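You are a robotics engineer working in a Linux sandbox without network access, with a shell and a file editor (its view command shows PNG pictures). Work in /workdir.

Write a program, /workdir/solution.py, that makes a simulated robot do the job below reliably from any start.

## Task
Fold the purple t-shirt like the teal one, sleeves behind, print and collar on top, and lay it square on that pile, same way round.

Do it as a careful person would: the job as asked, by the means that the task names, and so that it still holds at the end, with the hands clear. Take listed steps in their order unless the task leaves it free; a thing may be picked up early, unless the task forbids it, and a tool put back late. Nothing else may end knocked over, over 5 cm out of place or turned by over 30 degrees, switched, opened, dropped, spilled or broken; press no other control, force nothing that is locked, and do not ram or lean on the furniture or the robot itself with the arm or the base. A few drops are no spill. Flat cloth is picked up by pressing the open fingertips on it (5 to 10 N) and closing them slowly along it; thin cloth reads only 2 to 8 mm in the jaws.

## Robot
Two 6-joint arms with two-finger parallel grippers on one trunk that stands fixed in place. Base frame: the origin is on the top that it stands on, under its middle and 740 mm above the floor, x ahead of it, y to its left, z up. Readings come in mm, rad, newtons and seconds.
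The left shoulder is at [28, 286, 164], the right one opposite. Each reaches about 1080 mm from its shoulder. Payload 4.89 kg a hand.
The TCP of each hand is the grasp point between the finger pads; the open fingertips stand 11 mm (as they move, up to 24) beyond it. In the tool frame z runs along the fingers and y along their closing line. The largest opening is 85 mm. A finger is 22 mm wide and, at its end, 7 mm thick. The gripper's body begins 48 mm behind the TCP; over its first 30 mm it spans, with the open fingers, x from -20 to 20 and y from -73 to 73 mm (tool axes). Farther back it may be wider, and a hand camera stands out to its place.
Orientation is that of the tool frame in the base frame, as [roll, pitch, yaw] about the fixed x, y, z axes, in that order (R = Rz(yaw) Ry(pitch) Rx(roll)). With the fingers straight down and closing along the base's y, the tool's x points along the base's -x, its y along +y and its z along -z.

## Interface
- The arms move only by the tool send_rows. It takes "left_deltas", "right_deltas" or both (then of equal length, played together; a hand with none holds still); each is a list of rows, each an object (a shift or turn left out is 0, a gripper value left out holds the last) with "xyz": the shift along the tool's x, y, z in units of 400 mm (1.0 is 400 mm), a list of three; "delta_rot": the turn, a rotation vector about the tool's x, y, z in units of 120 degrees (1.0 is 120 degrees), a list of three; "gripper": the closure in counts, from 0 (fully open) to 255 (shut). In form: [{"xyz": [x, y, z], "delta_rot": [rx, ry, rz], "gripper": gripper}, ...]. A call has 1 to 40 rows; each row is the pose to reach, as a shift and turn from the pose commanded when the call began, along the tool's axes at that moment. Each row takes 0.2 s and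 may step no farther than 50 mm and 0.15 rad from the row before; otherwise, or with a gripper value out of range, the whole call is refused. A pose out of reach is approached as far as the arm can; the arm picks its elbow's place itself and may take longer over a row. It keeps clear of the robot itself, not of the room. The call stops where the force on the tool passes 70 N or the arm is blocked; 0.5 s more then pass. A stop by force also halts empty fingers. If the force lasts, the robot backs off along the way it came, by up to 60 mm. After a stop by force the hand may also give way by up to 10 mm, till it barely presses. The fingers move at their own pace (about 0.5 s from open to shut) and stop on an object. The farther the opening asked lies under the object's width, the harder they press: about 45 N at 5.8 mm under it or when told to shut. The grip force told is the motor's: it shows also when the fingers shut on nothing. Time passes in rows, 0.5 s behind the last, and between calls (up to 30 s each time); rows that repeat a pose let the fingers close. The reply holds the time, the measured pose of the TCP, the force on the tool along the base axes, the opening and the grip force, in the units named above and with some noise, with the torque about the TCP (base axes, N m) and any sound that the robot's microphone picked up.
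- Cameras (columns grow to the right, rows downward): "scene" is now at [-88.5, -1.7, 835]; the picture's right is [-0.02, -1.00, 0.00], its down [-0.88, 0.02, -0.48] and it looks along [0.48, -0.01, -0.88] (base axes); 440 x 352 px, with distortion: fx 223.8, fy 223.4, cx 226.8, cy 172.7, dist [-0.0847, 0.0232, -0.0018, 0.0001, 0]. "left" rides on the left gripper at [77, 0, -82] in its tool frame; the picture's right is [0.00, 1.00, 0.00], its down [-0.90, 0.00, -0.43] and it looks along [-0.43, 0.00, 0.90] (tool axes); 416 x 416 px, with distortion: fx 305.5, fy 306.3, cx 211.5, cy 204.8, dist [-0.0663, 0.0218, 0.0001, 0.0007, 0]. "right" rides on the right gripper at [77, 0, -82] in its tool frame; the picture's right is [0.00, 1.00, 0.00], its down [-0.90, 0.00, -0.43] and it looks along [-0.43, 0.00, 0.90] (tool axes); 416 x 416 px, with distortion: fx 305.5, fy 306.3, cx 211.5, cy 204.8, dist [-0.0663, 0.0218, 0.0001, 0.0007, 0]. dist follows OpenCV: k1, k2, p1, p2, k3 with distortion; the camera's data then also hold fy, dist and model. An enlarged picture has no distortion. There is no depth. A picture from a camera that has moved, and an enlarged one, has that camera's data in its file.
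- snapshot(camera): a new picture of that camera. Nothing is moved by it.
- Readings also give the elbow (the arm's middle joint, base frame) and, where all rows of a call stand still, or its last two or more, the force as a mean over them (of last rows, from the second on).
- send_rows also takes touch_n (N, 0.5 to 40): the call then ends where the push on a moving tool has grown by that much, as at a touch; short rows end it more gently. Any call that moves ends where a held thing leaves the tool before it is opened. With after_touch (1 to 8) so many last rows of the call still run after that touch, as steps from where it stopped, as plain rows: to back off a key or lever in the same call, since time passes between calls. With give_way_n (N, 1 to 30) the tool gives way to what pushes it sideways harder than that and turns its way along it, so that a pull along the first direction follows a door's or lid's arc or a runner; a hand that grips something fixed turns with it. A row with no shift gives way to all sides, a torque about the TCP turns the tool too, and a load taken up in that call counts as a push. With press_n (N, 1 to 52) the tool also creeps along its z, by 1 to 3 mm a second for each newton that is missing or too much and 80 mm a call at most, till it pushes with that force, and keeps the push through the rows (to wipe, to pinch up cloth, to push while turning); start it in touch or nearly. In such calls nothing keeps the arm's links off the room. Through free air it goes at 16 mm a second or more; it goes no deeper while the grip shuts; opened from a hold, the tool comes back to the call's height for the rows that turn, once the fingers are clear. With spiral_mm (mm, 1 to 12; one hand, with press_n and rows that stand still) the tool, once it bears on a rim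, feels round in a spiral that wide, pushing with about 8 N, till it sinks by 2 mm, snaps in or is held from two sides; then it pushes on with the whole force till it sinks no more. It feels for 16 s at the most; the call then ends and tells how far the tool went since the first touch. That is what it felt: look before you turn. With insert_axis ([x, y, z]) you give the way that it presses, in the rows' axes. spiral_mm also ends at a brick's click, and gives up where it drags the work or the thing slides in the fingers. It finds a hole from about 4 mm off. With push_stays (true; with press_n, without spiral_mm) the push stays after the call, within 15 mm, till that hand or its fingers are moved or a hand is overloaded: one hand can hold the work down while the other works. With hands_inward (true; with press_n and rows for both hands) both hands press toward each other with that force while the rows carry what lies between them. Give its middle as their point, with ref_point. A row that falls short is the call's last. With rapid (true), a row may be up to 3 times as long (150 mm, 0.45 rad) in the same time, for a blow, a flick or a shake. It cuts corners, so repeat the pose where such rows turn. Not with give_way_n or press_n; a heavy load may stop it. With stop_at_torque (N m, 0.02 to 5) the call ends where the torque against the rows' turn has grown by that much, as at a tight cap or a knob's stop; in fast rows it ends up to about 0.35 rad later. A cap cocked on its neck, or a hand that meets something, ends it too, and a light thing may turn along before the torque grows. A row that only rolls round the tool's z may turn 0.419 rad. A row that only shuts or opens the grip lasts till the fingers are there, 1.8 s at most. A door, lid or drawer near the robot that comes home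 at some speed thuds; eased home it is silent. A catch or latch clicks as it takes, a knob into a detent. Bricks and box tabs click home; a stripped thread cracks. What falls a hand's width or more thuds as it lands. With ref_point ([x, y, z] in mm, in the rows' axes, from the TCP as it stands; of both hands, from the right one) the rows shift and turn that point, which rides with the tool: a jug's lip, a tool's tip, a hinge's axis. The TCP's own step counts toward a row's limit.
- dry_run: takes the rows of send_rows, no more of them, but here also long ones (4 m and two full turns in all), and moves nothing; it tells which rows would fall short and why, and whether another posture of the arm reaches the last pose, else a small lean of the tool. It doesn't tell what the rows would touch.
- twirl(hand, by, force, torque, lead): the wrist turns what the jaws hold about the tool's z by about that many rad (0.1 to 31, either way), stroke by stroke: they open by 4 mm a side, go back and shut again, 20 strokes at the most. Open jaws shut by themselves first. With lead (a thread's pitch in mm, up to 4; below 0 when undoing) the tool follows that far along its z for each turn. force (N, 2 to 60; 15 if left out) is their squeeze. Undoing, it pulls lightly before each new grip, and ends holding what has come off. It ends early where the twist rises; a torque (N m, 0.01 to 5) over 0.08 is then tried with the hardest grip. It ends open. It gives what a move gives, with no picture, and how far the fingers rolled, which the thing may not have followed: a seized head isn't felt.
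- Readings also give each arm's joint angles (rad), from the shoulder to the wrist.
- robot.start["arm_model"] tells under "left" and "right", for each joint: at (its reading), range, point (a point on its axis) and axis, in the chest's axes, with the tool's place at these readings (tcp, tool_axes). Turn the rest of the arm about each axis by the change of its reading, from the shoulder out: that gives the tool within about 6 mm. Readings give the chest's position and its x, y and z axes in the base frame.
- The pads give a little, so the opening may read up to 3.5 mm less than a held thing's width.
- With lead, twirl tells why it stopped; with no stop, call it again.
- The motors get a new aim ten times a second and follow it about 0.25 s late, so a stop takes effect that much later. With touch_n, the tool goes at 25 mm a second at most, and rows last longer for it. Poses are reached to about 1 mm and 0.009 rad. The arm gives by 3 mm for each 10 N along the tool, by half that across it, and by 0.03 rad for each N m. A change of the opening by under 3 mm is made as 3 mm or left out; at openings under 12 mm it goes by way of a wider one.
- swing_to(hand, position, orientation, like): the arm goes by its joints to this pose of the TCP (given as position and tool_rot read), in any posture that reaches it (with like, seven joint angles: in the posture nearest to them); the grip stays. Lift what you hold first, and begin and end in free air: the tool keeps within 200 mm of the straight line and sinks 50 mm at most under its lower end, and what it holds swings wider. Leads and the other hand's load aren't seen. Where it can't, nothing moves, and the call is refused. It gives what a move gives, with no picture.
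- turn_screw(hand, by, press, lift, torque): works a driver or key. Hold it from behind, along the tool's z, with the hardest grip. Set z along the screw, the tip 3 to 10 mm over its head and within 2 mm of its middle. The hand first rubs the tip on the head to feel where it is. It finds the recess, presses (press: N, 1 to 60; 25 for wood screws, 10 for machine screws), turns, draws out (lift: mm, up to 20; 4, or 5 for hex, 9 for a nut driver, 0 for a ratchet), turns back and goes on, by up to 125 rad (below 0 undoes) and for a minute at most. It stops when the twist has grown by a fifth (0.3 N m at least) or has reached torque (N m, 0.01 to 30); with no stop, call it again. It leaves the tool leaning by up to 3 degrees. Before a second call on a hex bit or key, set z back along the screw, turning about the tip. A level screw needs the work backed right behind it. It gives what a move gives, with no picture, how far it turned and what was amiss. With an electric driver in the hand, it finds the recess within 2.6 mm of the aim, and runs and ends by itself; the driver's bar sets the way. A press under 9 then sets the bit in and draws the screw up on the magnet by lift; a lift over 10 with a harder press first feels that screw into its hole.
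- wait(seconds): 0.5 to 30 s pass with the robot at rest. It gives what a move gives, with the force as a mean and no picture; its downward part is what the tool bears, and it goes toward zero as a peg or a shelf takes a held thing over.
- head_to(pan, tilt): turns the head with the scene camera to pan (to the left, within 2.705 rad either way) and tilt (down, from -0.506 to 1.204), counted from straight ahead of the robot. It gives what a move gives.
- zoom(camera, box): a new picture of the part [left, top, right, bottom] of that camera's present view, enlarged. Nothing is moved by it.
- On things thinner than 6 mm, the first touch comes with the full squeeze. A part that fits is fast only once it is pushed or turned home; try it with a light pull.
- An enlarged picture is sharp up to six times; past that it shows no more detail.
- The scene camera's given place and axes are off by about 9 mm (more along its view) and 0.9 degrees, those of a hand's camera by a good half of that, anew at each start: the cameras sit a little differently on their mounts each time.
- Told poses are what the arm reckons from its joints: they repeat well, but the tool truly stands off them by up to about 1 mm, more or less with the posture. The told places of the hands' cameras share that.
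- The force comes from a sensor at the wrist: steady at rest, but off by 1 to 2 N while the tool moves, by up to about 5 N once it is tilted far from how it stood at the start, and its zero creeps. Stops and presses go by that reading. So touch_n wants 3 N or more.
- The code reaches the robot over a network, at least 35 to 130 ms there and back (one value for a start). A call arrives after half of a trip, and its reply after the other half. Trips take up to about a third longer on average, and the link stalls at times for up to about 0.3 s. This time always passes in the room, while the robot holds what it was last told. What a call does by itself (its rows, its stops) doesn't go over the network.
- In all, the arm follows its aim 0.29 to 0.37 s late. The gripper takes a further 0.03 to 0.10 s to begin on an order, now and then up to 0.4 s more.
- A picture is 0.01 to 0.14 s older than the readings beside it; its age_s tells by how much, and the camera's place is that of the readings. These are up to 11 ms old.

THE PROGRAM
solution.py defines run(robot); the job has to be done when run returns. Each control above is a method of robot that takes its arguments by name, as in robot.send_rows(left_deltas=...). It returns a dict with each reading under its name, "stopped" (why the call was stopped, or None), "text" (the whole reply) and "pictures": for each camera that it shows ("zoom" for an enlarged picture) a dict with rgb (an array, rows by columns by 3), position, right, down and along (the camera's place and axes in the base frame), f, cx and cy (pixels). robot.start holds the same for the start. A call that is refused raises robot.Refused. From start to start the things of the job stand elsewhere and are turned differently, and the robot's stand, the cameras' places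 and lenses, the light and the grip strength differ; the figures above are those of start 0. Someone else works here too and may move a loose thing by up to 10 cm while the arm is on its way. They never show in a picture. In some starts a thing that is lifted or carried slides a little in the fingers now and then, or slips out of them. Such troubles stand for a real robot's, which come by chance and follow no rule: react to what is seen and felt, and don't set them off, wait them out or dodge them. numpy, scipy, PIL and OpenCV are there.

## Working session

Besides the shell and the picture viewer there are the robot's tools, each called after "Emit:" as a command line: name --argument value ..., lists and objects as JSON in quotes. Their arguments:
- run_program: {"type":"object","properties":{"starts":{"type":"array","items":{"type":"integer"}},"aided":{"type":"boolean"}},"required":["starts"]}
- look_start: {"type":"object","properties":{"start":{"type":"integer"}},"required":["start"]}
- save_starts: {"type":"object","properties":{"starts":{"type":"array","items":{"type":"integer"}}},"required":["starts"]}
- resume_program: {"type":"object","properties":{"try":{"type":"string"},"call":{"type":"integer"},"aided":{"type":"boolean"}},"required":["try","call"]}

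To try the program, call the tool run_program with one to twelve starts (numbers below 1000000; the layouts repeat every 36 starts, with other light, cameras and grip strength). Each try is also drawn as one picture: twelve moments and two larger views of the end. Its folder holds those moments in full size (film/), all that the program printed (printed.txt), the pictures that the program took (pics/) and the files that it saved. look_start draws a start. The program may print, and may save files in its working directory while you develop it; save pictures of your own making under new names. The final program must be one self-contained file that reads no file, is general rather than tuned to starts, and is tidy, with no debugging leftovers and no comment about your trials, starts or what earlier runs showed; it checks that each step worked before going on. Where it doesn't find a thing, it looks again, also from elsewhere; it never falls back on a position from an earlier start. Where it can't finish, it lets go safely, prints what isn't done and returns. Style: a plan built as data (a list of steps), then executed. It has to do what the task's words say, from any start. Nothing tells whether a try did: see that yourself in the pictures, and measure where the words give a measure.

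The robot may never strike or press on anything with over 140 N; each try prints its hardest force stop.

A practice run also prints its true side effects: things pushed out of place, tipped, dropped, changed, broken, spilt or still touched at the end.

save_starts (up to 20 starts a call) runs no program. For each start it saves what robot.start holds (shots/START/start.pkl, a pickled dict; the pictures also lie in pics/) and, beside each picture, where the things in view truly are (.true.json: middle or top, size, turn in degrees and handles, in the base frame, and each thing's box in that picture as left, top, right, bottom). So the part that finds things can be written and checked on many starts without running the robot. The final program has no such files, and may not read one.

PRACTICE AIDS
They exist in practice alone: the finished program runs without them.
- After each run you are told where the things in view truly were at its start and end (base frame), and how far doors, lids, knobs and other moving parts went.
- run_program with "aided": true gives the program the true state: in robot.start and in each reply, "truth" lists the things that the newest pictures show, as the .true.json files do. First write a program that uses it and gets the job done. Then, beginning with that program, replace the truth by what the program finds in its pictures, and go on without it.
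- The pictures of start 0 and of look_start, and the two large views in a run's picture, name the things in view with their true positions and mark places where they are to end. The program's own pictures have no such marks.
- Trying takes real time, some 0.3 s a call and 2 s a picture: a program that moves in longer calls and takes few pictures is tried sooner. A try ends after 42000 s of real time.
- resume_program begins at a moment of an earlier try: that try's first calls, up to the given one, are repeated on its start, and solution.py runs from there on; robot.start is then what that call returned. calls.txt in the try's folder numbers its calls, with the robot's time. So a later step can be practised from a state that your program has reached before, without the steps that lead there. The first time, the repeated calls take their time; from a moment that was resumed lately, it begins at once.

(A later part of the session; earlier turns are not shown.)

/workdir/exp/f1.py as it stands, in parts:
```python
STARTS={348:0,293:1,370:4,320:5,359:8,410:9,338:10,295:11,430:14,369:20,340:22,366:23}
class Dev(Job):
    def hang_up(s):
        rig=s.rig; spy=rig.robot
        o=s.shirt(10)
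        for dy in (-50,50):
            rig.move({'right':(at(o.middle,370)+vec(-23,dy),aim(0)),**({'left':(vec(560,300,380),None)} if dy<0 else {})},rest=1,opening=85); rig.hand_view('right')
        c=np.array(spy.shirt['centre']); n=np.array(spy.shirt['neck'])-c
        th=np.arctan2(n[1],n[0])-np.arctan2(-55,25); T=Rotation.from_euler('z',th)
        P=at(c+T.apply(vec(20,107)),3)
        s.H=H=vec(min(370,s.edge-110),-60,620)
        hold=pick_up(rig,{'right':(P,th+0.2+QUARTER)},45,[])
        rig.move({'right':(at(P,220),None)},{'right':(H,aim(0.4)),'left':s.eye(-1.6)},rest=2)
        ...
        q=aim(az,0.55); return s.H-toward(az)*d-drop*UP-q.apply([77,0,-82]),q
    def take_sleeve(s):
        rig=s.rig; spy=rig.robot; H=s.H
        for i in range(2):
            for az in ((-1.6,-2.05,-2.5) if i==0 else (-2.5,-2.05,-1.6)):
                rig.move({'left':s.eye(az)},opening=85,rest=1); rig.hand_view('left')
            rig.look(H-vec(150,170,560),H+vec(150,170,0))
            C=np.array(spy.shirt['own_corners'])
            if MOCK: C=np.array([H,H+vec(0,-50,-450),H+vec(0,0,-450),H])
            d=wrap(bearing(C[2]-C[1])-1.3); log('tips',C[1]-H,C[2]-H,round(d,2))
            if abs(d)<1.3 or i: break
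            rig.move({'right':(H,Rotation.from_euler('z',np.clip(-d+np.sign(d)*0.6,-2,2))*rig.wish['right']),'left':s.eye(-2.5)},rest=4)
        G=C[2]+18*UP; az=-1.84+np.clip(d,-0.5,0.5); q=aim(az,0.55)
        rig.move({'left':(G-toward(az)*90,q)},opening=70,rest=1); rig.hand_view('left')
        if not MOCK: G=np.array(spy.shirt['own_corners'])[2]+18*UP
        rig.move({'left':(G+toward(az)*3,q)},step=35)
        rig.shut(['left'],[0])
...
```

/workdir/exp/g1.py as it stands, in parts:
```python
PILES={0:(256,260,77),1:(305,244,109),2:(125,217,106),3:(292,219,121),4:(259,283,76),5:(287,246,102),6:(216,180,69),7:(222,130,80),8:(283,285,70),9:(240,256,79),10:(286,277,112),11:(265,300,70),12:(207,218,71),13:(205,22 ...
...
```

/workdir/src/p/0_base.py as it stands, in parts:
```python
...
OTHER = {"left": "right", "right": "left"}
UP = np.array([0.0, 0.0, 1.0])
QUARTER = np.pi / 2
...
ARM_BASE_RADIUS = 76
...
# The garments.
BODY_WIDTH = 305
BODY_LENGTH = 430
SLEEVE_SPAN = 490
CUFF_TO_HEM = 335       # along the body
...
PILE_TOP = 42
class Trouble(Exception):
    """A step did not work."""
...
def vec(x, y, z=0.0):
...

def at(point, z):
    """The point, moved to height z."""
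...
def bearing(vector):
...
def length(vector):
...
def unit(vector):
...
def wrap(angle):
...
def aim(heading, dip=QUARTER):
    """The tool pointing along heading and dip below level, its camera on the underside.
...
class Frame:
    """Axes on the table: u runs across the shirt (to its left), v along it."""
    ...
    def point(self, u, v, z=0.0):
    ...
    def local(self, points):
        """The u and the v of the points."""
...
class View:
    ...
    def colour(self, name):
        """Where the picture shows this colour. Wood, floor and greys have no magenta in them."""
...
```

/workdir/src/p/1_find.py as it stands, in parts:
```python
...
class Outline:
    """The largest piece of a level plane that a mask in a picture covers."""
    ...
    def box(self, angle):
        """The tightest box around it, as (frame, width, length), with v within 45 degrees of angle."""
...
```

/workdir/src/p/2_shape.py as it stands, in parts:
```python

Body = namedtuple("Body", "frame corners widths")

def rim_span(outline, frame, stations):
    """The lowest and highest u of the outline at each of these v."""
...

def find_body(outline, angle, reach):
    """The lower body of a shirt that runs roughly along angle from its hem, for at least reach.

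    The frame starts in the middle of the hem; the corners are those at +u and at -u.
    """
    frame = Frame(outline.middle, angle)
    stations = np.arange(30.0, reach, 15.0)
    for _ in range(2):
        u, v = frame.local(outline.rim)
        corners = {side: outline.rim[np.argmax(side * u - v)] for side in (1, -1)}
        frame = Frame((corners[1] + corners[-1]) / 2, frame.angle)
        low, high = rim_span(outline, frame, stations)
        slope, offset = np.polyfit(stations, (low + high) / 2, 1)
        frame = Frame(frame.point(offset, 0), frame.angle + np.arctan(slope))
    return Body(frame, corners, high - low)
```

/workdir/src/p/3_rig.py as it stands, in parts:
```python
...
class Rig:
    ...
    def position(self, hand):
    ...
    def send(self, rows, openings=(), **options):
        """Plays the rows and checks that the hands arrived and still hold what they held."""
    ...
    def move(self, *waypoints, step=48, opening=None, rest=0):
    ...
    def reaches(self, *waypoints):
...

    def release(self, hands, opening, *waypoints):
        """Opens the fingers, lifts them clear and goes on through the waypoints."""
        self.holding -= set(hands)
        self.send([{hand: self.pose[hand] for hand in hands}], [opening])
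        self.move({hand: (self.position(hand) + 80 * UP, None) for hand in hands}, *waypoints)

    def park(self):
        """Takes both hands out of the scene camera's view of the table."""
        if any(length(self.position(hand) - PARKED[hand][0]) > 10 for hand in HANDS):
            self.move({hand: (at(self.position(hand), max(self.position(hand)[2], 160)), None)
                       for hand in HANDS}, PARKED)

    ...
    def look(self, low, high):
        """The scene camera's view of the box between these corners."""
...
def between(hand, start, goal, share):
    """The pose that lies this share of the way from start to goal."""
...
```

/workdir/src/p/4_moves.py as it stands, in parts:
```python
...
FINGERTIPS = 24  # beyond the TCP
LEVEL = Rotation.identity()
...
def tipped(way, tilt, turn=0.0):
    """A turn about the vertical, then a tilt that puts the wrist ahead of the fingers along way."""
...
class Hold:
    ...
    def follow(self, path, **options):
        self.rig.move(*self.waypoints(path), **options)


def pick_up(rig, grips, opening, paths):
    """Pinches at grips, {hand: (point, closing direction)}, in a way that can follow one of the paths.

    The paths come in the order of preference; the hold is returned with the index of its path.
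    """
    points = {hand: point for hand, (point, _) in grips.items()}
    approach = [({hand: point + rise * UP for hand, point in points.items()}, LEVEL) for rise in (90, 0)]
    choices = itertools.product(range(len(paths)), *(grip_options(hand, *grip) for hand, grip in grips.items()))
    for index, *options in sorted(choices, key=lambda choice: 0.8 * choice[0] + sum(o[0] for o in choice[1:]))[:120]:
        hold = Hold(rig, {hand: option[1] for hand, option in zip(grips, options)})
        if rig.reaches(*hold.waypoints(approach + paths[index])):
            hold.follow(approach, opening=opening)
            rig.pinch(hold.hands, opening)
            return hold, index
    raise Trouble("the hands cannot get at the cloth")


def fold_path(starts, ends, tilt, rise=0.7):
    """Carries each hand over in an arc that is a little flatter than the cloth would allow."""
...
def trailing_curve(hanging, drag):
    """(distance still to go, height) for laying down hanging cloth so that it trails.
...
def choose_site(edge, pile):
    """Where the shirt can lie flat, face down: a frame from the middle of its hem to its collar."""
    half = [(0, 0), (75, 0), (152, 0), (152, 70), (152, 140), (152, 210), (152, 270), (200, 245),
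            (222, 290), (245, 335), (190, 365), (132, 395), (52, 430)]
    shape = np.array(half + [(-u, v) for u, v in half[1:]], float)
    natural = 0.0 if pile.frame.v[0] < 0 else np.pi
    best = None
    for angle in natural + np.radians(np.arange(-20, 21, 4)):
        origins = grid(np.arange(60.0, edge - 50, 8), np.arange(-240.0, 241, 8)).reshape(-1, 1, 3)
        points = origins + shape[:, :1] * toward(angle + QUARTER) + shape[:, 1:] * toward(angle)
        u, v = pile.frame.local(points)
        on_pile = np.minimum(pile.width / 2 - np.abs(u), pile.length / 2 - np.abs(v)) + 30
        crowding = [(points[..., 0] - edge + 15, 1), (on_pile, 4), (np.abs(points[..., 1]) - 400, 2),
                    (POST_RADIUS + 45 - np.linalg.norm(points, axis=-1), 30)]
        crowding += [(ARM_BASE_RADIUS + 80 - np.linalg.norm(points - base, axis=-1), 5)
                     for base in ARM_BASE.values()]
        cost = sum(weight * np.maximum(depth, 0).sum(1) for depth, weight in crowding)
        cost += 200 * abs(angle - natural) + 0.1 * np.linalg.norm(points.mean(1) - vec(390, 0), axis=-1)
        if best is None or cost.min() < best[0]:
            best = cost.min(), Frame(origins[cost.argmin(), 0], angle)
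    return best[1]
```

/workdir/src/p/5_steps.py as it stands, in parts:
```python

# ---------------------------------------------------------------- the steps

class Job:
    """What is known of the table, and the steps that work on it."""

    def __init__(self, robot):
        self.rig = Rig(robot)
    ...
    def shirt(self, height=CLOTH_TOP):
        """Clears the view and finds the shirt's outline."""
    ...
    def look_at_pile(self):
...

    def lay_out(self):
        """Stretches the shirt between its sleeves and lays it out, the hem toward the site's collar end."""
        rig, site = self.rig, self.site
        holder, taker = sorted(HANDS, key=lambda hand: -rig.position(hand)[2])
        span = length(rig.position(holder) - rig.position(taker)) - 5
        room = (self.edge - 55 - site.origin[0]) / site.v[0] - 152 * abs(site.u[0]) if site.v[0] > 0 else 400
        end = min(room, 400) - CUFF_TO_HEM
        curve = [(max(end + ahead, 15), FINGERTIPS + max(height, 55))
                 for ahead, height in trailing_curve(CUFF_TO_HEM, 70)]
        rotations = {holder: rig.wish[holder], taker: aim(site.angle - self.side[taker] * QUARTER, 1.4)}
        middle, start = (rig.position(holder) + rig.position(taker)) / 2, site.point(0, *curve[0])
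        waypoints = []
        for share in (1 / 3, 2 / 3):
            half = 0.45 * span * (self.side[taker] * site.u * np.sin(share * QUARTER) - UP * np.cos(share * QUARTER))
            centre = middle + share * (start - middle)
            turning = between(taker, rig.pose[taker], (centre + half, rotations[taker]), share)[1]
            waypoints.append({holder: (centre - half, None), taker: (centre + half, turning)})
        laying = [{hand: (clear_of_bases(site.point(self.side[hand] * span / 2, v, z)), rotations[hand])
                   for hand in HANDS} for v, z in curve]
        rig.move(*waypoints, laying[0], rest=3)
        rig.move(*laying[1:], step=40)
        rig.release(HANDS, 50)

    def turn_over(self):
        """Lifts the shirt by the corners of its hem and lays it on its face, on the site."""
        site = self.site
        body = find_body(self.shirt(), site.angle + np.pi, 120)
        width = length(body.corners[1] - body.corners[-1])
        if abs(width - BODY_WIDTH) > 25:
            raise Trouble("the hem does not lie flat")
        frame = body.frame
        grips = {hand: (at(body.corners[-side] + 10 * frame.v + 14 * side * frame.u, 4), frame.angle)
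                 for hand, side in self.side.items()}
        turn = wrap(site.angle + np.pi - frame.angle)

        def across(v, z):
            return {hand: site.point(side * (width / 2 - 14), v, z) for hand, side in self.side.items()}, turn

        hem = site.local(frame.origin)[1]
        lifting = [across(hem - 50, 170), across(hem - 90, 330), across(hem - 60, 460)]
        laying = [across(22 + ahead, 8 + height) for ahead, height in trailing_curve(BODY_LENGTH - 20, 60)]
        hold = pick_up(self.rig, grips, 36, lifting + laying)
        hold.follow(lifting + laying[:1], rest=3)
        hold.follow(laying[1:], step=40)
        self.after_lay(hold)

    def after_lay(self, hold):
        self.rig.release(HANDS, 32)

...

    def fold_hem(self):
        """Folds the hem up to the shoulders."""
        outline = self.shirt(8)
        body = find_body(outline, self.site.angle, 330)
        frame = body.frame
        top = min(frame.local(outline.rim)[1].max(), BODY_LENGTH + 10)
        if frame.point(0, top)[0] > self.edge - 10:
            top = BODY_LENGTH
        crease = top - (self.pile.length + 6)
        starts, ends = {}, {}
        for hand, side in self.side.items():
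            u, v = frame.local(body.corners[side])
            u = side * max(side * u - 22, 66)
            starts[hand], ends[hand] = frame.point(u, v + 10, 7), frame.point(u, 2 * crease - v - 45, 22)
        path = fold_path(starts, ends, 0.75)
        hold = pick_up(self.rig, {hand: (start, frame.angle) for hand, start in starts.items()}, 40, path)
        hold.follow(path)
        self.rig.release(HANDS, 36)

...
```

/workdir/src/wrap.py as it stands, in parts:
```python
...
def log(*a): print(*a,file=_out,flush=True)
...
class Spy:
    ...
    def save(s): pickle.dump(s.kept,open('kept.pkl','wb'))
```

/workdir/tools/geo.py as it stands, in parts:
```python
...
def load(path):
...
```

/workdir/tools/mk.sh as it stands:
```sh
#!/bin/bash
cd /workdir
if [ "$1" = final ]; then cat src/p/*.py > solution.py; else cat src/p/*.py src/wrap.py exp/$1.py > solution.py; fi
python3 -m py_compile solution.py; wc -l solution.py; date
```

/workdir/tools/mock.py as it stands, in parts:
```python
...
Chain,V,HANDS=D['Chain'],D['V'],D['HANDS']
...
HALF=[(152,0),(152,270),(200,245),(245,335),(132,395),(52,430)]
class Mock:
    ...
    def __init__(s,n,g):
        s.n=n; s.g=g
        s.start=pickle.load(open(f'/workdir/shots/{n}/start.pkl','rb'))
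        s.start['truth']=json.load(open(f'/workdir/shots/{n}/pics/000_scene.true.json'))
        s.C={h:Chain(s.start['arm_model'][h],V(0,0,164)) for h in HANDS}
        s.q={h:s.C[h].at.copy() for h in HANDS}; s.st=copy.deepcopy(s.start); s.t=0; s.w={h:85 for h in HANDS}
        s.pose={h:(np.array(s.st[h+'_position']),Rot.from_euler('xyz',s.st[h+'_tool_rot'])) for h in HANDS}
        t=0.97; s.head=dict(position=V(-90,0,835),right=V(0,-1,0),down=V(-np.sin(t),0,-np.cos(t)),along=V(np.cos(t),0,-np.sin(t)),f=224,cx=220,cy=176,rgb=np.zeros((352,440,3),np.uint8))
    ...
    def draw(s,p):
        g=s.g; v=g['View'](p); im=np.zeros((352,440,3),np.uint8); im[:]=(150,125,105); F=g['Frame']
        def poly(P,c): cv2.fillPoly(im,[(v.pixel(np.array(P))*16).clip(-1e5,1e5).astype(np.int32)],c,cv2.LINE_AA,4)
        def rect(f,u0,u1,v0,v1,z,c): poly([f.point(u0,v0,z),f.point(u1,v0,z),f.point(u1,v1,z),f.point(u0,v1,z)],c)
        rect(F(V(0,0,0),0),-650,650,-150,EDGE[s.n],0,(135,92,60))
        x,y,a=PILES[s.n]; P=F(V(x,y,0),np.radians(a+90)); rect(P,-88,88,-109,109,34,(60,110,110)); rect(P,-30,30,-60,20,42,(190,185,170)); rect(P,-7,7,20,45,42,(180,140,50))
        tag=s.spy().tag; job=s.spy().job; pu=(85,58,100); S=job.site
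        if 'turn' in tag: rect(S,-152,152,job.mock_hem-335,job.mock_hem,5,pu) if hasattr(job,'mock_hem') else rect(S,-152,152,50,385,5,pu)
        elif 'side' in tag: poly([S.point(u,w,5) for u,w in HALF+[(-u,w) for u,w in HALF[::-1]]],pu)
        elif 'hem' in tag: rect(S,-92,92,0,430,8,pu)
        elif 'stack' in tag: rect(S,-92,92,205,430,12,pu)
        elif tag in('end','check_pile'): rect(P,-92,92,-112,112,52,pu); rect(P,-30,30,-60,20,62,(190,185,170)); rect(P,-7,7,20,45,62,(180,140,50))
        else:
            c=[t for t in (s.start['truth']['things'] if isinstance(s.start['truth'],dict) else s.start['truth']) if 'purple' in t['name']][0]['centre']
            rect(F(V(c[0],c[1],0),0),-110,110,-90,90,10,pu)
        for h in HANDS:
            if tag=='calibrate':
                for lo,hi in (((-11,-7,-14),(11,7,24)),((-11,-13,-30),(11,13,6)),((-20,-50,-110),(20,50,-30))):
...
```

Emit:
run_program --starts '[0,1,4,5,8,9,10,11,14,20,22,23]' --aided true

```text
start 0: the program ran to its end; ended at 23 s after 361 calls; force stops 0; side effects: none; picture: runs/013_start0/film.png
truly, at the start (base frame, mm): purple t-shirt middle [348.0, -59.0, 24.0], its own corners (two of the hem, then the upper outer ends) [[372.0, -40.0, 1.0], [347.0, -38.0, 1.0], [313.0, -101.0, 1.0], [328.0, 21.0, 7.0]], the middle of its top edge [373.0, -114.0, 10.0], 23% lying open; folded teal t-shirt middle [256.0, 260.0, 31.0], turned 77.0 degrees; folded yellow t-shirt middle [257.0, 259.0, 10.0], turned 75.0 degrees
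truly, at the end (base frame, mm): purple t-shirt middle [348.0, -59.0, 24.0], its own corners (two of the hem, then the upper outer ends) [[372.0, -40.0, 1.0], [347.0, -38.0, 1.0], [313.0, -101.0, 1.0], [328.0, 21.0, 7.0]], the middle of its top edge [373.0, -114.0, 10.0], 23% lying open

start 1: the program ran to its end; ended at 53 s after 361 calls; force stops 0; side effects: none; picture: runs/013_start1/film.png
truly, at the start (base frame, mm): purple t-shirt middle [293.0, -31.0, 24.0], its own corners (two of the hem, then the upper outer ends) [[324.0, -30.0, 1.0], [304.0, -14.0, 1.0], [241.0, -45.0, 1.0], [324.0, 45.0, 7.0]], the middle of its top edge [282.0, -91.0, 10.0], 24% lying open; folded teal t-shirt middle [305.0, 244.0, 31.0], turned 109.0 degrees; folded yellow t-shirt middle [307.0, 238.0, 10.0], turned 106.0 degrees
truly, at the end (base frame, mm): purple t-shirt middle [293.0, -31.0, 24.0], its own corners (two of the hem, then the upper outer ends) [[324.0, -30.0, 1.0], [304.0, -14.0, 1.0], [241.0, -45.0, 1.0], [324.0, 45.0, 7.0]], the middle of its top edge [282.0, -91.0, 10.0], 24% lying open; folded teal t-shirt middle [305.0, 244.0, 31.0], turned 109.0 degrees

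start 4: the program ran to its end; ended at 62 s after 343 calls; force stops 0; side effects: none; picture: runs/013_start4/film.png
truly, at the start (base frame, mm): purple t-shirt middle [370.0, -100.0, 24.0], its own corners (two of the hem, then the upper outer ends) [[397.0, -85.0, 1.0], [373.0, -79.0, 1.0], [329.0, -134.0, 1.0], [365.0, -17.0, 7.0]], the middle of its top edge [386.0, -158.0, 10.0], 24% lying open; folded teal t-shirt middle [259.0, 283.0, 31.0], turned 76.0 degrees
truly, at the end (base frame, mm): purple t-shirt middle [370.0, -100.0, 24.0], its own corners (two of the hem, then the upper outer ends) [[397.0, -85.0, 1.0], [373.0, -79.0, 1.0], [329.0, -134.0, 1.0], [365.0, -17.0, 7.0]], the middle of its top edge [386.0, -158.0, 10.0], 24% lying open

start 5: the program ran to its end; ended at 48 s after 361 calls; force stops 0; side effects: none; picture: runs/013_start5/film.png
truly, at the start (base frame, mm): purple t-shirt middle [320.0, -120.0, 24.0], its own corners (two of the hem, then the upper outer ends) [[349.0, -111.0, 1.0], [326.0, -100.0, 1.0], [271.0, -145.0, 1.0], [333.0, -38.0, 7.0]], the middle of its top edge [322.0, -180.0, 10.0], 24% lying open
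truly, at the end (base frame, mm): purple t-shirt middle [320.0, -120.0, 24.0], its own corners (two of the hem, then the upper outer ends) [[349.0, -111.0, 1.0], [326.0, -100.0, 1.0], [271.0, -145.0, 1.0], [333.0, -38.0, 7.0]], the middle of its top edge [322.0, -180.0, 10.0], 24% lying open

start 8: the program ran to its end; ended at 23 s after 361 calls; force stops 0; side effects: none; picture: runs/013_start8/film.png
truly, at the start (base frame, mm): purple t-shirt middle [359.0, -54.0, 24.0], its own corners (two of the hem, then the upper outer ends) [[388.0, -47.0, 1.0], [366.0, -35.0, 1.0], [310.0, -78.0, 1.0], [373.0, 27.0, 7.0]], the middle of its top edge [359.0, -115.0, 10.0], 23% lying open; folded teal t-shirt middle [283.0, 285.0, 31.0], turned 70.0 degrees
truly, at the end (base frame, mm): purple t-shirt middle [359.0, -54.0, 24.0], its own corners (two of the hem, then the upper outer ends) [[388.0, -47.0, 1.0], [366.0, -35.0, 1.0], [310.0, -78.0, 1.0], [373.0, 27.0, 7.0]], the middle of its top edge [359.0, -115.0, 10.0], 23% lying open

start 9: the program ran to its end; ended at 50 s after 361 calls; force stops 0; side effects: none; picture: runs/013_start9/film.png
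truly, at the start (base frame, mm): purple t-shirt middle [410.0, -144.0, 24.0], its own corners (two of the hem, then the upper outer ends) [[438.0, -132.0, 1.0], [414.0, -124.0, 1.0], [365.0, -175.0, 1.0], [412.0, -61.0, 7.0]], the middle of its top edge [420.0, -204.0, 10.0], 23% lying open
truly, at the end (base frame, mm): purple t-shirt middle [410.0, -144.0, 24.0], its own corners (two of the hem, then the upper outer ends) [[438.0, -132.0, 1.0], [414.0, -124.0, 1.0], [365.0, -175.0, 1.0], [412.0, -61.0, 7.0]], the middle of its top edge [420.0, -204.0, 10.0], 23% lying open

start 10: the program ran to its end; ended at 55 s after 351 calls; force stops 0; side effects: none; picture: runs/013_start10/film.png
truly, at the start (base frame, mm): purple t-shirt middle [338.0, -99.0, 24.0], its own corners (two of the hem, then the upper outer ends) [[369.0, -98.0, 1.0], [349.0, -82.0, 1.0], [286.0, -113.0, 1.0], [370.0, -23.0, 7.0]], the middle of its top edge [327.0, -159.0, 10.0], 23% lying open; folded teal t-shirt middle [286.0, 277.0, 31.0], turned 112.0 degrees; folded yellow t-shirt middle [288.0, 273.0, 10.0], turned 109.0 degrees
truly, at the end (base frame, mm): purple t-shirt middle [338.0, -99.0, 24.0], its own corners (two of the hem, then the upper outer ends) [[369.0, -98.0, 1.0], [349.0, -82.0, 1.0], [286.0, -113.0, 1.0], [370.0, -23.0, 7.0]], the middle of its top edge [327.0, -159.0, 10.0], 23% lying open

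start 11: the program ran to its end; ended at 30 s after 361 calls; force stops 0; side effects: none; picture: runs/013_start11/film.png
truly, at the start (base frame, mm): purple t-shirt middle [295.0, -89.0, 24.0], its own corners (two of the hem, then the upper outer ends) [[325.0, -85.0, 1.0], [304.0, -71.0, 1.0], [244.0, -108.0, 1.0], [318.0, -10.0, 7.0]], the middle of its top edge [289.0, -150.0, 10.0], 24% lying open; folded teal t-shirt middle [265.0, 300.0, 31.0], turned 70.0 degrees; folded yellow t-shirt middle [267.0, 293.0, 10.0], turned 67.0 degrees
truly, at the end (base frame, mm): purple t-shirt middle [295.0, -89.0, 24.0], its own corners (two of the hem, then the upper outer ends) [[325.0, -85.0, 1.0], [304.0, -71.0, 1.0], [244.0, -108.0, 1.0], [318.0, -10.0, 7.0]], the middle of its top edge [289.0, -150.0, 10.0], 24% lying open

start 14: the program ran to its end; ended at 55 s after 343 calls; force stops 0; side effects: none; picture: runs/013_start14/film.png
truly, at the start (base frame, mm): purple t-shirt middle [430.0, -115.0, 24.0], its own corners (two of the hem, then the upper outer ends) [[459.0, -103.0, 1.0], [435.0, -94.0, 1.0], [385.0, -144.0, 1.0], [436.0, -32.0, 7.0]], the middle of its top edge [438.0, -175.0, 10.0], 23% lying open; folded teal t-shirt middle [314.0, 315.0, 31.0], turned 70.0 degrees; folded yellow t-shirt middle [316.0, 308.0, 10.0], turned 68.0 degrees
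truly, at the end (base frame, mm): purple t-shirt middle [430.0, -115.0, 24.0], its own corners (two of the hem, then the upper outer ends) [[459.0, -103.0, 1.0], [435.0, -94.0, 1.0], [385.0, -144.0, 1.0], [436.0, -32.0, 7.0]], the middle of its top edge [438.0, -175.0, 10.0], 23% lying open

start 20: the program ran to its end; ended at 68 s after 346 calls; force stops 0; side effects: none; picture: runs/013_start20/film.png
truly, at the start (base frame, mm): purple t-shirt middle [369.0, -79.0, 24.0], its own corners (two of the hem, then the upper outer ends) [[398.0, -67.0, 1.0], [374.0, -58.0, 1.0], [324.0, -109.0, 1.0], [373.0, 4.0, 7.0]], the middle of its top edge [378.0, -139.0, 10.0], 23% lying open; folded teal t-shirt middle [421.0, 305.0, 31.0], turned 89.0 degrees; folded yellow t-shirt middle [423.0, 304.0, 10.0], turned 86.0 degrees
truly, at the end (base frame, mm): purple t-shirt middle [369.0, -79.0, 24.0], its own corners (two of the hem, then the upper outer ends) [[398.0, -67.0, 1.0], [374.0, -58.0, 1.0], [324.0, -109.0, 1.0], [373.0, 4.0, 7.0]], the middle of its top edge [378.0, -139.0, 10.0], 23% lying open; folded teal t-shirt middle [421.0, 305.0, 31.0], turned 89.0 degrees; folded yellow t-shirt middle [423.0, 304.0, 10.0], turned 86.0 degrees

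start 22: the program ran to its end; ended at 26 s after 361 calls; force stops 0; side effects: none; picture: runs/013_start22/film.png
truly, at the start (base frame, mm): purple t-shirt middle [340.0, -122.0, 24.0], its own corners (two of the hem, then the upper outer ends) [[371.0, -122.0, 1.0], [352.0, -105.0, 1.0], [287.0, -132.0, 1.0], [376.0, -47.0, 7.0]], the middle of its top edge [325.0, -181.0, 10.0], 23% lying open; folded teal t-shirt middle [285.0, 262.0, 31.0], turned 77.0 degrees; folded yellow t-shirt middle [287.0, 261.0, 10.0], turned 75.0 degrees
truly, at the end (base frame, mm): purple t-shirt middle [340.0, -122.0, 24.0], its own corners (two of the hem, then the upper outer ends) [[371.0, -122.0, 1.0], [352.0, -105.0, 1.0], [287.0, -132.0, 1.0], [376.0, -47.0, 7.0]], the middle of its top edge [325.0, -181.0, 10.0], 23% lying open

start 23: the program ran to its end; ended at 22 s after 361 calls; force stops 0; side effects: none; picture: runs/013_start23/film.png
truly, at the start (base frame, mm): purple t-shirt middle [366.0, -104.0, 24.0], its own corners (two of the hem, then the upper outer ends) [[395.0, -94.0, 1.0], [372.0, -84.0, 1.0], [320.0, -132.0, 1.0], [374.0, -22.0, 7.0]], the middle of its top edge [372.0, -165.0, 10.0], 24% lying open; folded teal t-shirt middle [273.0, 276.0, 31.0], turned 104.0 degrees; folded yellow t-shirt middle [274.0, 267.0, 10.0], turned 101.0 degrees
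truly, at the end (base frame, mm): purple t-shirt middle [366.0, -104.0, 24.0], its own corners (two of the hem, then the upper outer ends) [[395.0, -94.0, 1.0], [372.0, -84.0, 1.0], [320.0, -132.0, 1.0], [374.0, -22.0, 7.0]], the middle of its top edge [372.0, -165.0, 10.0], 24% lying open
```

```bash
cd /workdir && python3 - <<'E'
import pickle,glob,collections,re
R={}
for f in glob.glob('runs/013_*/R.pkl'): R.update(pickle.load(open(f,'rb')))
exec(open('exp/g1.py').read().split('STARTS')[0])
ok={k:'short' not in t for k,t in R.items()}
for n in range(36):
    s=' '.join(str(sum(ok[n,r,a,b] for a in (-.4,-.2,0,.2,.4) for b in (-.4,-.2,0,.2,.4,.6))).rjust(2) for r in (0,.3,.6,.9))
    good=[(a,b) for a in (-.4,-.2,0,.2,.4) for b in (-.4,-.2,0,.2,.4,.6) if ok[n,.6,a,b]]
    why=collections.Counter(re.sub(r'row [\d, ]+|; short.*','',m) for r in (.6,) for k,t in R.items() if k[0]==n and k[1]==r for m in re.findall(r'(\w+ hand would fall short: .*?); short',t))
    print(n,PILES[n],s,'|',min(good,key=lambda g:abs(g[0])+abs(g[1])) if good else None, [w.replace('hand would fall short: (: the','')[:50] for w,_ in why.most_common(2)] if len(good)<8 else '')
E
```

```text
0 (256, 260, 77) 10 16 21 21 | (0, 0) 
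1 (305, 244, 109) 21 22 21 14 | (0, 0) 
2 (125, 217, 106)  6  3  3  1 | (-0.2, -0.2) ['right  arm would meet the other arm', "left  arm would meet the robot's body"]
3 (292, 219, 121) 18 19 20 10 | (0, 0) 
4 (259, 283, 76)  7 12 22 22 | (0, 0) 
5 (287, 246, 102) 18 20 21 17 | (0, 0) 
6 (216, 180, 69) 19 21 21 21 | (0, 0) 
7 (222, 130, 80) 20 21 21 21 | (0, 0) 
8 (283, 285, 70)  7 10 21 21 | (0, 0) 
9 (240, 256, 79) 10 16 18 21 | (0, 0) 
10 (286, 277, 112) 18 15 13  8 | (0, 0) 
11 (265, 300, 70)  4  8 14 16 | (0, 0) 
12 (207, 218, 71) 12 17 21 21 | (0, 0) 
13 (205, 220, 93) 13 16 17 12 | (0, 0) 
14 (314, 315, 70)  5 14 21 21 | (0, 0) 
15 (200, 218, 85) 12 14 15 15 | (0, 0) 
16 (303, 352, 116) 16 18 10  0 | (0, 0.4) 
17 (319, 313, 105) 19 20 17 10 | (0, 0) 
18 (269, -278, -121)  6  8  6  6 | (0.2, 0) ['right  arm would meet the other arm', 'left  arm would meet the other arm']
19 (294, 344, 73)  4  9 17 18 | (0, 0) 
20 (421, 305, 89) 21 20 17 14 | (0, 0) 
21 (250, -232, -107)  6 10  6  1 | (0.2, 0) ['right  arm would meet the other arm', 'left  arm would meet the other arm']
22 (285, 262, 77) 11 21 21 21 | (0, 0) 
23 (273, 276, 104) 12 15 15 13 | (0, 0) 
24 (307, 328, 100) 13 20 17 14 | (0, 0) 
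25 (299, 276, 82) 15 23 23 23 | (0, 0) 
26 (297, 379, 60)  2  9 17 20 | (0, 0) 
27 (326, 311, 113) 19 20 14  5 | (0, 0.2) 
28 (250, 330, 70)  4 11 13 11 | (0, 0) 
29 (241, 245, 91) 12 15 15 15 | (0, 0) 
30 (208, 208, 61) 10 15 21 21 | (0, 0) 
31 (302, 304, 106) 18 20 17 10 | (0, 0) 
32 (40, 216, 93)  1  1  1  1 | (-0.2, -0.2) ['right  arm would meet the other arm', "left  arm would meet the robot's body"]
33 (324, 418, 88)  4 10 13 14 | (0, 0.2) 
34 (318, 381, 82)  4 10 15 17 | (0, 0) 
35 (230, 201, 74) 19 20 21 21 | (0, 0) 
```

```bash
cd /workdir && python3 - <<'E'
s=open('src/p/4_moves.py').read()
s=s.replace('''        self.rig.move(*self.waypoints(path), **options)

''','''        self.rig.move(*self.waypoints(path), **options)

    def slip_off(self, way, opening):
        """Opens a little and draws the fingers off along way, so that the cloth's edge falls flat."""
        self.rig.release(self.hands, opening, 30 * unit(at(way, 0)) + 14 * UP)

''').replace('[:120]','[:300]')
open('src/p/4_moves.py','w').write(s)
s=open('src/p/3_rig.py').read()
a=s.index('    def release('); b=s.index('    def park(')
s=s[:a]+'''    def release(self, hands, opening, shift=20 * UP):
        """Opens the fingers, shifts them off the cloth and lifts them clear."""
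        self.holding -= set(hands)
        rows, _ = self.rows([{hand: (self.position(hand) + way, None) for hand in hands}
                             for way in (0, shift, shift + 70 * UP)], step=45)
        self.send(rows, [opening])

'''+s[b:]
open('src/p/3_rig.py','w').write(s)
s=open('src/p/2_shape.py').read()
a=s.index('def find_body')
s=s[:a]+'''def find_body(outline, angle, reach, sides=(1, -1)):
    """The lower body of a shirt that runs roughly along angle from its hem, for at least reach.

    The frame starts in the middle of the hem; the corners are those at +u and at -u.
    The middle line is taken from the given sides, the ones that are not folded in.
    """
    frame = Frame(outline.middle, angle)
    stations = np.arange(30.0, reach, 10.0)
    for _ in range(2):
        u, v = frame.local(outline.rim)
        corners = {side: outline.rim[np.argmax(side * u - v)] for side in (1, -1)}
        frame = Frame((corners[1] + corners[-1]) / 2, frame.angle)
        edges = dict(zip((-1, 1), rim_span(outline, frame, stations)))
        middles = np.mean([edges[side] - side * BODY_WIDTH / 2 for side in sides], axis=0)
        slope, offset = np.polyfit(stations, middles, 1)
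        frame = Frame(frame.point(offset, 0), frame.angle + np.arctan(slope))
    return Body(frame, corners, dict(zip((-1, 1), rim_span(outline, frame, stations))))


def find_cuff(outline, frame, side):
    """The u and v of a place just inside the middle of the cuff on that side, however the sleeve lies."""
    u, v = frame.local(outline.cells)
    out = np.where((v > 225) & (v < 390), side * u, 0)
    sleeve = out > max(BODY_WIDTH / 2 + 4, out.max() - 45)
    if sleeve.sum() < 60:
        raise Trouble("a sleeve is hidden under the shirt")
    middle = v[sleeve].mean() - 5
    return side * (out[np.abs(v - middle) < 8].max() - 12), middle
'''
s=s.replace('"frame corners widths"','"frame corners edges"')
open('src/p/2_shape.py','w').write(s)
s=open('src/p/0_base.py').read()
s=s.replace('BODY_WIDTH = 305','BODY_WIDTH = 316').replace('BODY_LENGTH = 430','BODY_LENGTH = 436')
open('src/p/0_base.py','w').write(s)
s=open('src/p/5_steps.py').read()
a=s.index('    def lay_out(')
s=s[:a]+'''    def lay_out(self):
        """Stretches the shirt between its sleeves and lays it out so that its hem lies flat."""
        rig = self.rig
        holder, taker = sorted(HANDS, key=lambda hand: -rig.position(hand)[2])
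        span = length(rig.position(holder) - rig.position(taker)) - 5
        away = self.site.v[0] > 0
        hem = vec(min(self.edge - 65, 470) if away else 270, np.clip(self.site.point(0, 200)[1], -40, 40))
        frame = Frame(hem, 0.0 if away else np.pi)
        rotations = {holder: rig.wish[holder], taker: aim(frame.angle - self.side[taker] * QUARTER, 1.4)}
        laying = []
        for ahead, height in trailing_curve(CUFF_TO_HEM, 70):
            centre = frame.point(0, ahead - 290, FINGERTIPS + max(height, 55))
            centre[0] = max(centre[0], 175)
            half = frame.u * (span / 2 if height > 120 else 195)
            laying.append({hand: (centre + self.side[hand] * half, rotations[hand]) for hand in HANDS})
        middle = (rig.position(holder) + rig.position(taker)) / 2
        start = (laying[0][holder][0] + laying[0][taker][0]) / 2
        waypoints = []
        for share in (1 / 3, 2 / 3):
            half = 0.45 * span * (self.side[taker] * frame.u * np.sin(share * QUARTER) - UP * np.cos(share * QUARTER))
            centre = middle + share * (start - middle)
            turning = between(taker, rig.pose[taker], (centre + half, rotations[taker]), share)[1]
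            waypoints.append({holder: (centre - half, None), taker: (centre + half, turning)})
        rig.move(*waypoints, laying[0], rest=3)
        rig.move(*laying[1:], step=40)
        rig.release(HANDS, 50)

    def lift_by_hem(self, laying):
        """Lifts the shirt by the corners of its hem and follows laying, a list of (v, z) on the site."""
        site = self.site
        body = find_body(self.shirt(), site.angle + np.pi, 70)
        width = length(body.corners[1] - body.corners[-1])
        if abs(width - BODY_WIDTH + 8) > 25:
            raise Trouble("the hem does not lie flat")
        frame = Frame(body.frame.origin, bearing(body.corners[1] - body.corners[-1]) - QUARTER)
        grips = {hand: (at(body.corners[-side] + 10 * frame.v + 14 * side * frame.u, 4), frame.angle)
                 for hand, side in self.side.items()}
        turn = Rotation.from_euler("z", wrap(site.angle + np.pi - frame.angle))

        def across(v, z):
            return {hand: site.point(side * (width / 2 - 10), v, z) for hand, side in self.side.items()}, turn

        hem = site.local(frame.origin)[1]
        lifting = [across(hem - 50, 170), across(hem - 90, 330), across(hem - 60, 460)]
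        laying = [across(*place) for place in laying]
        hold, _ = pick_up(self.rig, grips, 36, [lifting + laying])
        hold.follow(lifting + laying[:1], rest=3)
        hold.follow(laying[1:], step=40)
        return hold, across

    def turn_over(self):
        """Lays the shirt on its face, on the site."""
        self.lift_by_hem([(22 + ahead, 8 + height) for ahead, height in trailing_curve(BODY_LENGTH - 26, 60)])
        self.rig.release(HANDS, 32)

    def carry_over(self, folds, opening):
        """Folds: folds holds (start, end, closing direction) for each hand."""
        starts, ends = ({hand: fold[k] for hand, fold in folds.items()} for k in (0, 1))
        paths = [fold_path(starts, ends, tilt) for tilt in self.tilts]
        hold, index = pick_up(self.rig, {hand: (fold[0], fold[2]) for hand, fold in folds.items()}, opening, paths)
        hold.follow(paths[index])
        hold.slip_off(sum(ends.values()) - sum(starts.values()), 24)

    def fold_side(self, hand, first):
        """Folds the side by that hand onto the back, by the hem's corner and the cuff."""
        side = self.side[hand]
        outline = self.shirt()
        body = find_body(outline, self.site.angle, 200, (1, -1) if first else (side,))
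        frame, crease = body.frame, PACKET_WIDTH / 2
        if not first:
            crease = np.clip(PACKET_WIDTH + side * np.median(body.edges[-side]), crease - 6, crease + 6)
        u, v = frame.local(body.corners[side])
        u, v = side * (BODY_WIDTH / 2 - 13), v + 15
        corner = frame.point(u, v, 4), frame.point(2 * side * crease - u, v + 3, 10), frame.angle + QUARTER
        u, v = find_cuff(outline, frame, side)
        sleeve = (frame.point(u, v, 4),
                  frame.point(side * (2 * crease - max(side * u, 196)), min(v, 285), 14 if first else 22),
                  frame.angle + QUARTER)
        near, far = sorted((corner, sleeve), key=lambda fold: fold[0][0])
        self.carry_over({hand: near, OTHER[hand]: far}, 32)

    def fold_hem(self):
        """Folds the hem up to the shoulders."""
        outline = self.shirt(8)
        body = find_body(outline, self.site.angle, 280)
        frame = body.frame
        top = min(frame.local(outline.rim)[1].max(), BODY_LENGTH + 15)
        if frame.point(0, top)[0] > self.edge - 10:
            top = BODY_LENGTH + 4
        folds = {}
        for hand, side in self.side.items():
            u, v = frame.local(body.corners[side])
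            u = side * max(side * u - 22, 66)
            folds[hand] = frame.point(u, v + 10, 7), frame.point(u, top - 52, 20), frame.angle
        self.carry_over(folds, 40)

    def stack(self):
        """Lifts the packet by its fold and lays it on the pile, which turns the print up."""
        outline = self.shirt(12)
        frame, width, depth = outline.box(self.site.angle)
        frame = Frame(frame.point(0, -depth / 2), frame.angle)
        opening, inset = self.bite
        grips = {hand: (frame.point(side * 66, inset, 12), frame.angle) for hand, side in self.side.items()}
        bite = inset + opening / 2
        hanging = PACKET_LENGTH - bite

        def path(tilt):
            pile = self.pile.frame
            change = tipped(-pile.v, tilt, wrap(pile.angle + np.pi - frame.angle))
            lifting = [({hand: frame.point(side * 66, v, z) for hand, side in self.side.items()}, LEVEL)
                       for v, z in ((50, 130), (110, hanging + 95))]
            return lifting + [({hand: pile.point(-side * 66, bite - 6 - PACKET_LENGTH / 2 + ahead, PILE_TOP + 12 + height)
                                for hand, side in self.side.items()}, change)
                              for ahead, height in trailing_curve(hanging + 10, 15)]

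        tilts = 0.6, 0.3, 0.0
        hold, index = pick_up(self.rig, grips, opening, [path(tilt) for tilt in tilts])
        hold.follow(path(tilts[index])[:2], rest=1)
        self.look_at_pile()
        laying = path(tilts[index])[2:]
        hold.follow(laying[:1], step=40, rest=3)
        hold.follow(laying[1:], step=30)
        hold.slip_off(-self.pile.frame.v, 28)
'''
s=s.replace("# ---------------------------------------------------------------- the steps\n","# ---------------------------------------------------------------- the steps\n\nPACKET_WIDTH = 182\nPACKET_LENGTH = 228\n\n")
open('src/p/5_steps.py','w').write(s)
import json
S={}
for n in range(36):
    c=[t for t in json.load(open(f'shots/{n}/pics/000_scene.true.json'))['things'] if 'purple' in t['name']][0]['centre']; S[int(c[0]),int(c[1])]=n
assert len(S)==36
f=open('exp/f1.py').read()
head=f[f.index('class Dev'):f.index('    def after_lay')]
open('exp/head.py','w').write('\nSTARTS='+repr(S)+'\n'+head.replace("hold=pick_up(rig,{'right':(P,th+0.2+QUARTER)},45,[])","pick_up(rig,{'right':(P,th+0.2+QUARTER)},45,[[]])"))
E
cat exp/head.py > exp/f2.py; cat >> exp/f2.py <<'E'
    def fold_left(s): s.fold_side('left',True)
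    def fold_right(s): s.fold_side('right',False)
    def turn3(s):
        rig=s.rig; top=min(s.edge-25,520)
        s.site=site=Frame(vec(top-436,np.clip(s.site.point(0,250)[1],-90,0)),0.)
        low=max(208-90,85-site.origin[0])
        hold,across=s.lift_by_hem([(480,445),(400,410),(310,350),(240,280),(low+20,215),(low,np.sqrt(190**2-(208-low)**2)+8)])
        v=rig.look(site.point(0,230)-vec(0,270),site.point(0,480)+vec(0,270)); o=Outline(v,v.colour('purple'),5,'shirt')
        u,w=site.local(o.rim); t=w[np.abs(u)<75].max(); log('collar at',t)
        a=across(low,0)[0]; crease=t-228; end=t-52
        hold.follow([across(crease,185),across(crease+70,150),across(crease+130,90),across(end-10,40),across(end,14)],step=40)
        hold.slip_off(site.v,24)
    def side3(s,hand,first):
        side=s.side[hand]; o=s.shirt(8); F=s.site
        u,v=F.local(o.rim); c={k:o.rim[np.argmax(k*u-3*v)] for k in(1,-1)}
        near=v[np.abs(u)<80].min(); uc=np.max(side*u[v<near+16]); log('side3',near,uc)
        F=Frame(F.point(side*(uc-157),near-208),F.angle); crease=PACKET_WIDTH/2+2
        u,v=F.local(o.rim); hv=v[np.abs(side*u-135)<6].max(); log('hem v',hv)
        u,v=side*143,hv-15
        corner=F.point(u,v,6),F.point(2*side*crease-u,v-3,16),F.angle+QUARTER
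        u,v=find_cuff(o,F,side); v=min(v,280)
        sleeve=F.point(u,v,4),F.point(side*(2*crease-max(side*u,196)),v,18 if first else 28),F.angle+QUARTER
        s.carry_over({hand:sleeve,OTHER[hand]:corner},32)
    def left3(s): s.side3('left',True)
    def right3(s): s.side3('right',False)
    def end(s):
        s.rig.park(); p=s.pile.frame.origin; s.rig.look(p-vec(170,170,0),p+vec(170,170,60))
MOCK=False
VAR={0:(2,.5,(46,12)),1:(2,0,(36,7)),5:(2,.5,(36,7)),9:(2,0,(56,10)),20:(2,.5,(56,10)),3:(2,.5,(46,12)),12:(2,.5,(46,8)),7:(2,0,(46,8)),15:(3,.5,(46,8)),29:(3,0,(46,12)),2:(3,.5,(46,12)),22:(3,.5,(56,10))}
def run(robot):
    spy=Spy(robot); job=Dev(spy); spy.job=job
    n=STARTS[int(spy.shirt['centre'][0]),int(spy.shirt['centre'][1])]; route,tilt,job.bite=VAR[n]; job.tilts=(tilt,tilt/2,0) if tilt else (0,); log('start',n,'var',VAR[n])
    try:
        for name in ('calibrate','survey','hang_up','take_sleeve','lay_out')+(('turn_over','fold_left','fold_right','fold_hem') if route==2 else ('turn3','left3','right3'))+('stack','end'):
            spy.tag=name; getattr(job,name)(); spy.save()
            if name=='survey': log(job.edge,job.pile.frame.origin.round(),job.site.origin,job.site.angle,job.rig.error.round(3))
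    except Exception as e:
        print(name,repr(e)); log(traceback.format_exc())
    spy.save()
E
python3 - <<'E'
s=open('/workdir/tools/mock.py').read()
s=s.replace("if 'turn' in tag: rect(S,-152,152,job.mock_hem-335,job.mock_hem,5,pu) if hasattr(job,'mock_hem') else rect(S,-152,152,50,385,5,pu)","if tag=='turn3' and job.rig.holding: rect(S,-152,152,208,436,5,pu)\n        elif 'turn' in tag: h=min(job.edge-65,470); rect(F(V(0,-30,0),0),-152,152,*((150,h) if S.v[0]>0 else (270,550)),5,pu)\n        elif '3' in tag: poly([S.point(u,max(w,208),5) for u,w in HALF+[(-u,w) for u,w in HALF[::-1]]],pu)")
s=s.replace("elif 'side' in tag:","elif 'side' in tag or tag in('fold_left','fold_right'):")
open('/workdir/tools/mock.py','w').write(s)
E
tools/mk.sh f2; for n in 0 3 12 7 15 29 2 22; do python3 tools/mock.py $n 2>&1 | tail -4; grep -A1 -E "^[0-9]+\.0 " /tmp/mk/log.txt | head -1; done
```

```text
899 solution.py
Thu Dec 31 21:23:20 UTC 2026
0 t 115
552.0 [256. 260.   0.] [100. -88.   0.] 0.0 [ 0.     0.     0.     0.677 -0.    -1.171]
fold_right Trouble('the hands cannot get at the cloth')
3 t 72
488.0 [292. 219.   0.] [  84. -112.    0.] -0.13962634015954636 [-0.000e+00 -1.000e-03 -0.000e+00 -1.490e-01  0.000e+00 -1.238e+00]
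fold_right Trouble('the hands cannot get at the cloth')
12 t 72
444.0 [207. 218.   0.] [  84. -112.    0.] -0.13962634015954636 [-0.001 -0.001 -0.    -0.586  0.577 -0.72 ]
fold_left Trouble('the hands cannot get at the cloth')
7 t 59
462.0 [225. 135.   0.] [ 84. 112.   0.] 0.13962634015954636 [ 3.000e-03  8.000e-03 -1.400e-02  5.712e+00  6.273e+00  7.675e+00]
15 t 102
392.0 [200. 218.   0.] [ 76. -72.   0.] -0.3490658503988659 [-0.000e+00 -1.000e-03 -0.000e+00 -1.490e-01  0.000e+00 -1.238e+00]
29 t 102
406.0 [241. 245.   0.] [ 76. -72.   0.] -0.3490658503988659 [-0.000e+00 -1.000e-03 -0.000e+00 -1.490e-01  0.000e+00 -1.238e+00]
2 t 102
448.0 [125. 217.   0.] [  84. -112.    0.] -0.13962634015954636 [-0.000e+00 -1.000e-03 -0.000e+00 -1.490e-01  0.000e+00 -1.238e+00]
22 t 100
606.0 [285. 261.   0.] [156. -64.   0.] 0.0 [ 0.000e+00 -1.000e-03 -0.000e+00  2.550e-01 -0.000e+00 -2.058e+00]
```

```bash
cd /workdir && python3 - <<'E'
s=open('src/p/4_moves.py').read()
s=s.replace("""        crowding += [(ARM_BASE_RADIUS + 80 - np.linalg.norm(points - base, axis=-1), 5)""","""        crowding += [(215 - np.linalg.norm(points - base, axis=-1), 10)""")
s=s.replace("    shape = np.array(half + [(-u, v) for u, v in half[1:]], float)","    shape = np.array(half + [(-u, v) for u, v in half[1:]] + [(0, 100), (0, 200), (0, 300)], float)")
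open('src/p/4_moves.py','w').write(s)
s=open('exp/f2.py').read()
s=s.replace("7:(2,0,(46,8))","11:(3,0,(46,8))")
open('exp/f2.py','w').write(s)
E
tools/mk.sh f2; for n in 0 1 5 9 20 3 12 11; do python3 tools/mock.py $n 2>&1 | tail -4; grep -A1 -E "^[0-9]+\.0 " /tmp/mk/log.txt | head -1; done
```

```text
899 solution.py
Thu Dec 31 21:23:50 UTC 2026
0 t 115
552.0 [256. 260.   0.] [108. -56.   0.] -0.06981317007977318 [ 0.     0.     0.     0.677 -0.    -1.171]
1 t 115
562.0 [305. 244.   0.] [108. -56.   0.] -0.06981317007977318 [-0.001  0.    -0.     0.236  0.577 -0.651]
5 t 115
548.0 [287. 246.   0.] [100. -56.   0.] -0.06981317007977318 [ 0.     0.     0.     0.677 -0.    -1.171]
9 t 115
564.0 [240. 256.   0.] [116. -56.   0.] 0.0 [ 0.     0.     0.     0.677 -0.    -1.171]
!! 20 stack [('IK', 'right', 1, array([546., 236.,  94.]))]
stack Trouble('a move fell short (out of reach)')
20 t 111
600.0 [421. 304.   0.] [148. -64.   0.] 0.0 [ 0.000e+00 -1.000e-03 -0.000e+00  2.550e-01 -0.000e+00 -2.058e+00]
!! 3 stack [('IK', 'right', 3, array([436., 228., 164.]))]
!! 3 end [('IK', 'right', 0, array([436., 228., 164.]))]
end Trouble('a move fell short (out of reach)')
3 t 117
488.0 [292. 219.   0.] [ 92. -40.   0.] -0.2792526803190927 [-0.000e+00 -1.000e-03 -0.000e+00 -1.490e-01  0.000e+00 -1.238e+00]
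12 t 117
444.0 [207. 218.   0.] [ 92. -56.   0.] -0.13962634015954636 [-0.001 -0.001 -0.    -0.586  0.577 -0.72 ]
11 t 100
570.0 [265. 300.   0.] [124. -24.   0.] 0.0 [ 0.     0.     0.     0.677 -0.    -1.171]
```

```bash
cd /workdir && python3 - <<'E'
s=open('src/p/4_moves.py').read()
a=s.index('    def slip_off'); b=s.index('def pick_up')
s=s[:a]+'''    def slip_off(self, path, opening):
        """Opens a little at the path's end and draws the fingers off, so that the cloth's edge falls flat."""
        self.rig.release(self.hands, opening, way_off(path))


def way_off(path):
    """The shift that takes the fingers off the cloth at the path's end."""
    return 55 * at(path[-1][1].apply(UP), 0) + 14 * UP


'''+s[b:]
s=s.replace('''        if rig.reaches(*hold.waypoints(approach + paths[index])):''','''        path = approach + paths[index]
        leaving = {hand: place + way_off(path) + 70 * UP for hand, place in path[-1][0].items()}, path[-1][1]
        if rig.reaches(*hold.waypoints(path + [leaving])):''')
open('src/p/4_moves.py','w').write(s)
s=open('src/p/5_steps.py').read()
s=s.replace("hold.slip_off(sum(ends.values()) - sum(starts.values()), 24)","hold.slip_off(paths[index], 24)").replace("hold.slip_off(-self.pile.frame.v, 28)","hold.slip_off(laying, 28)")
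open('src/p/5_steps.py','w').write(s)
s=open('exp/f2.py').read()
s=s.replace("""        hold.follow([across(crease,185),across(crease+70,150),across(crease+130,90),across(end-10,40),across(end,14)],step=40)
        hold.slip_off(site.v,24)""","""        path=[across(crease,185),across(crease+70,150),across(crease+130,90),across(end-10,40),across(end,14)]
        path=[(p,tipped(site.v,0.1*(k+1))*r) for k,(p,r) in enumerate(path)]
        hold.follow(path,step=40); hold.slip_off(path,24)""")
open('exp/f2.py','w').write(s)
E
tools/mk.sh f2; for n in 20 3 15 22; do python3 tools/mock.py $n 2>&1 | tail -4; done
```

```text
907 solution.py
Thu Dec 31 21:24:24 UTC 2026
20 t 114
3 t 117
15 t 102
22 t 101
```

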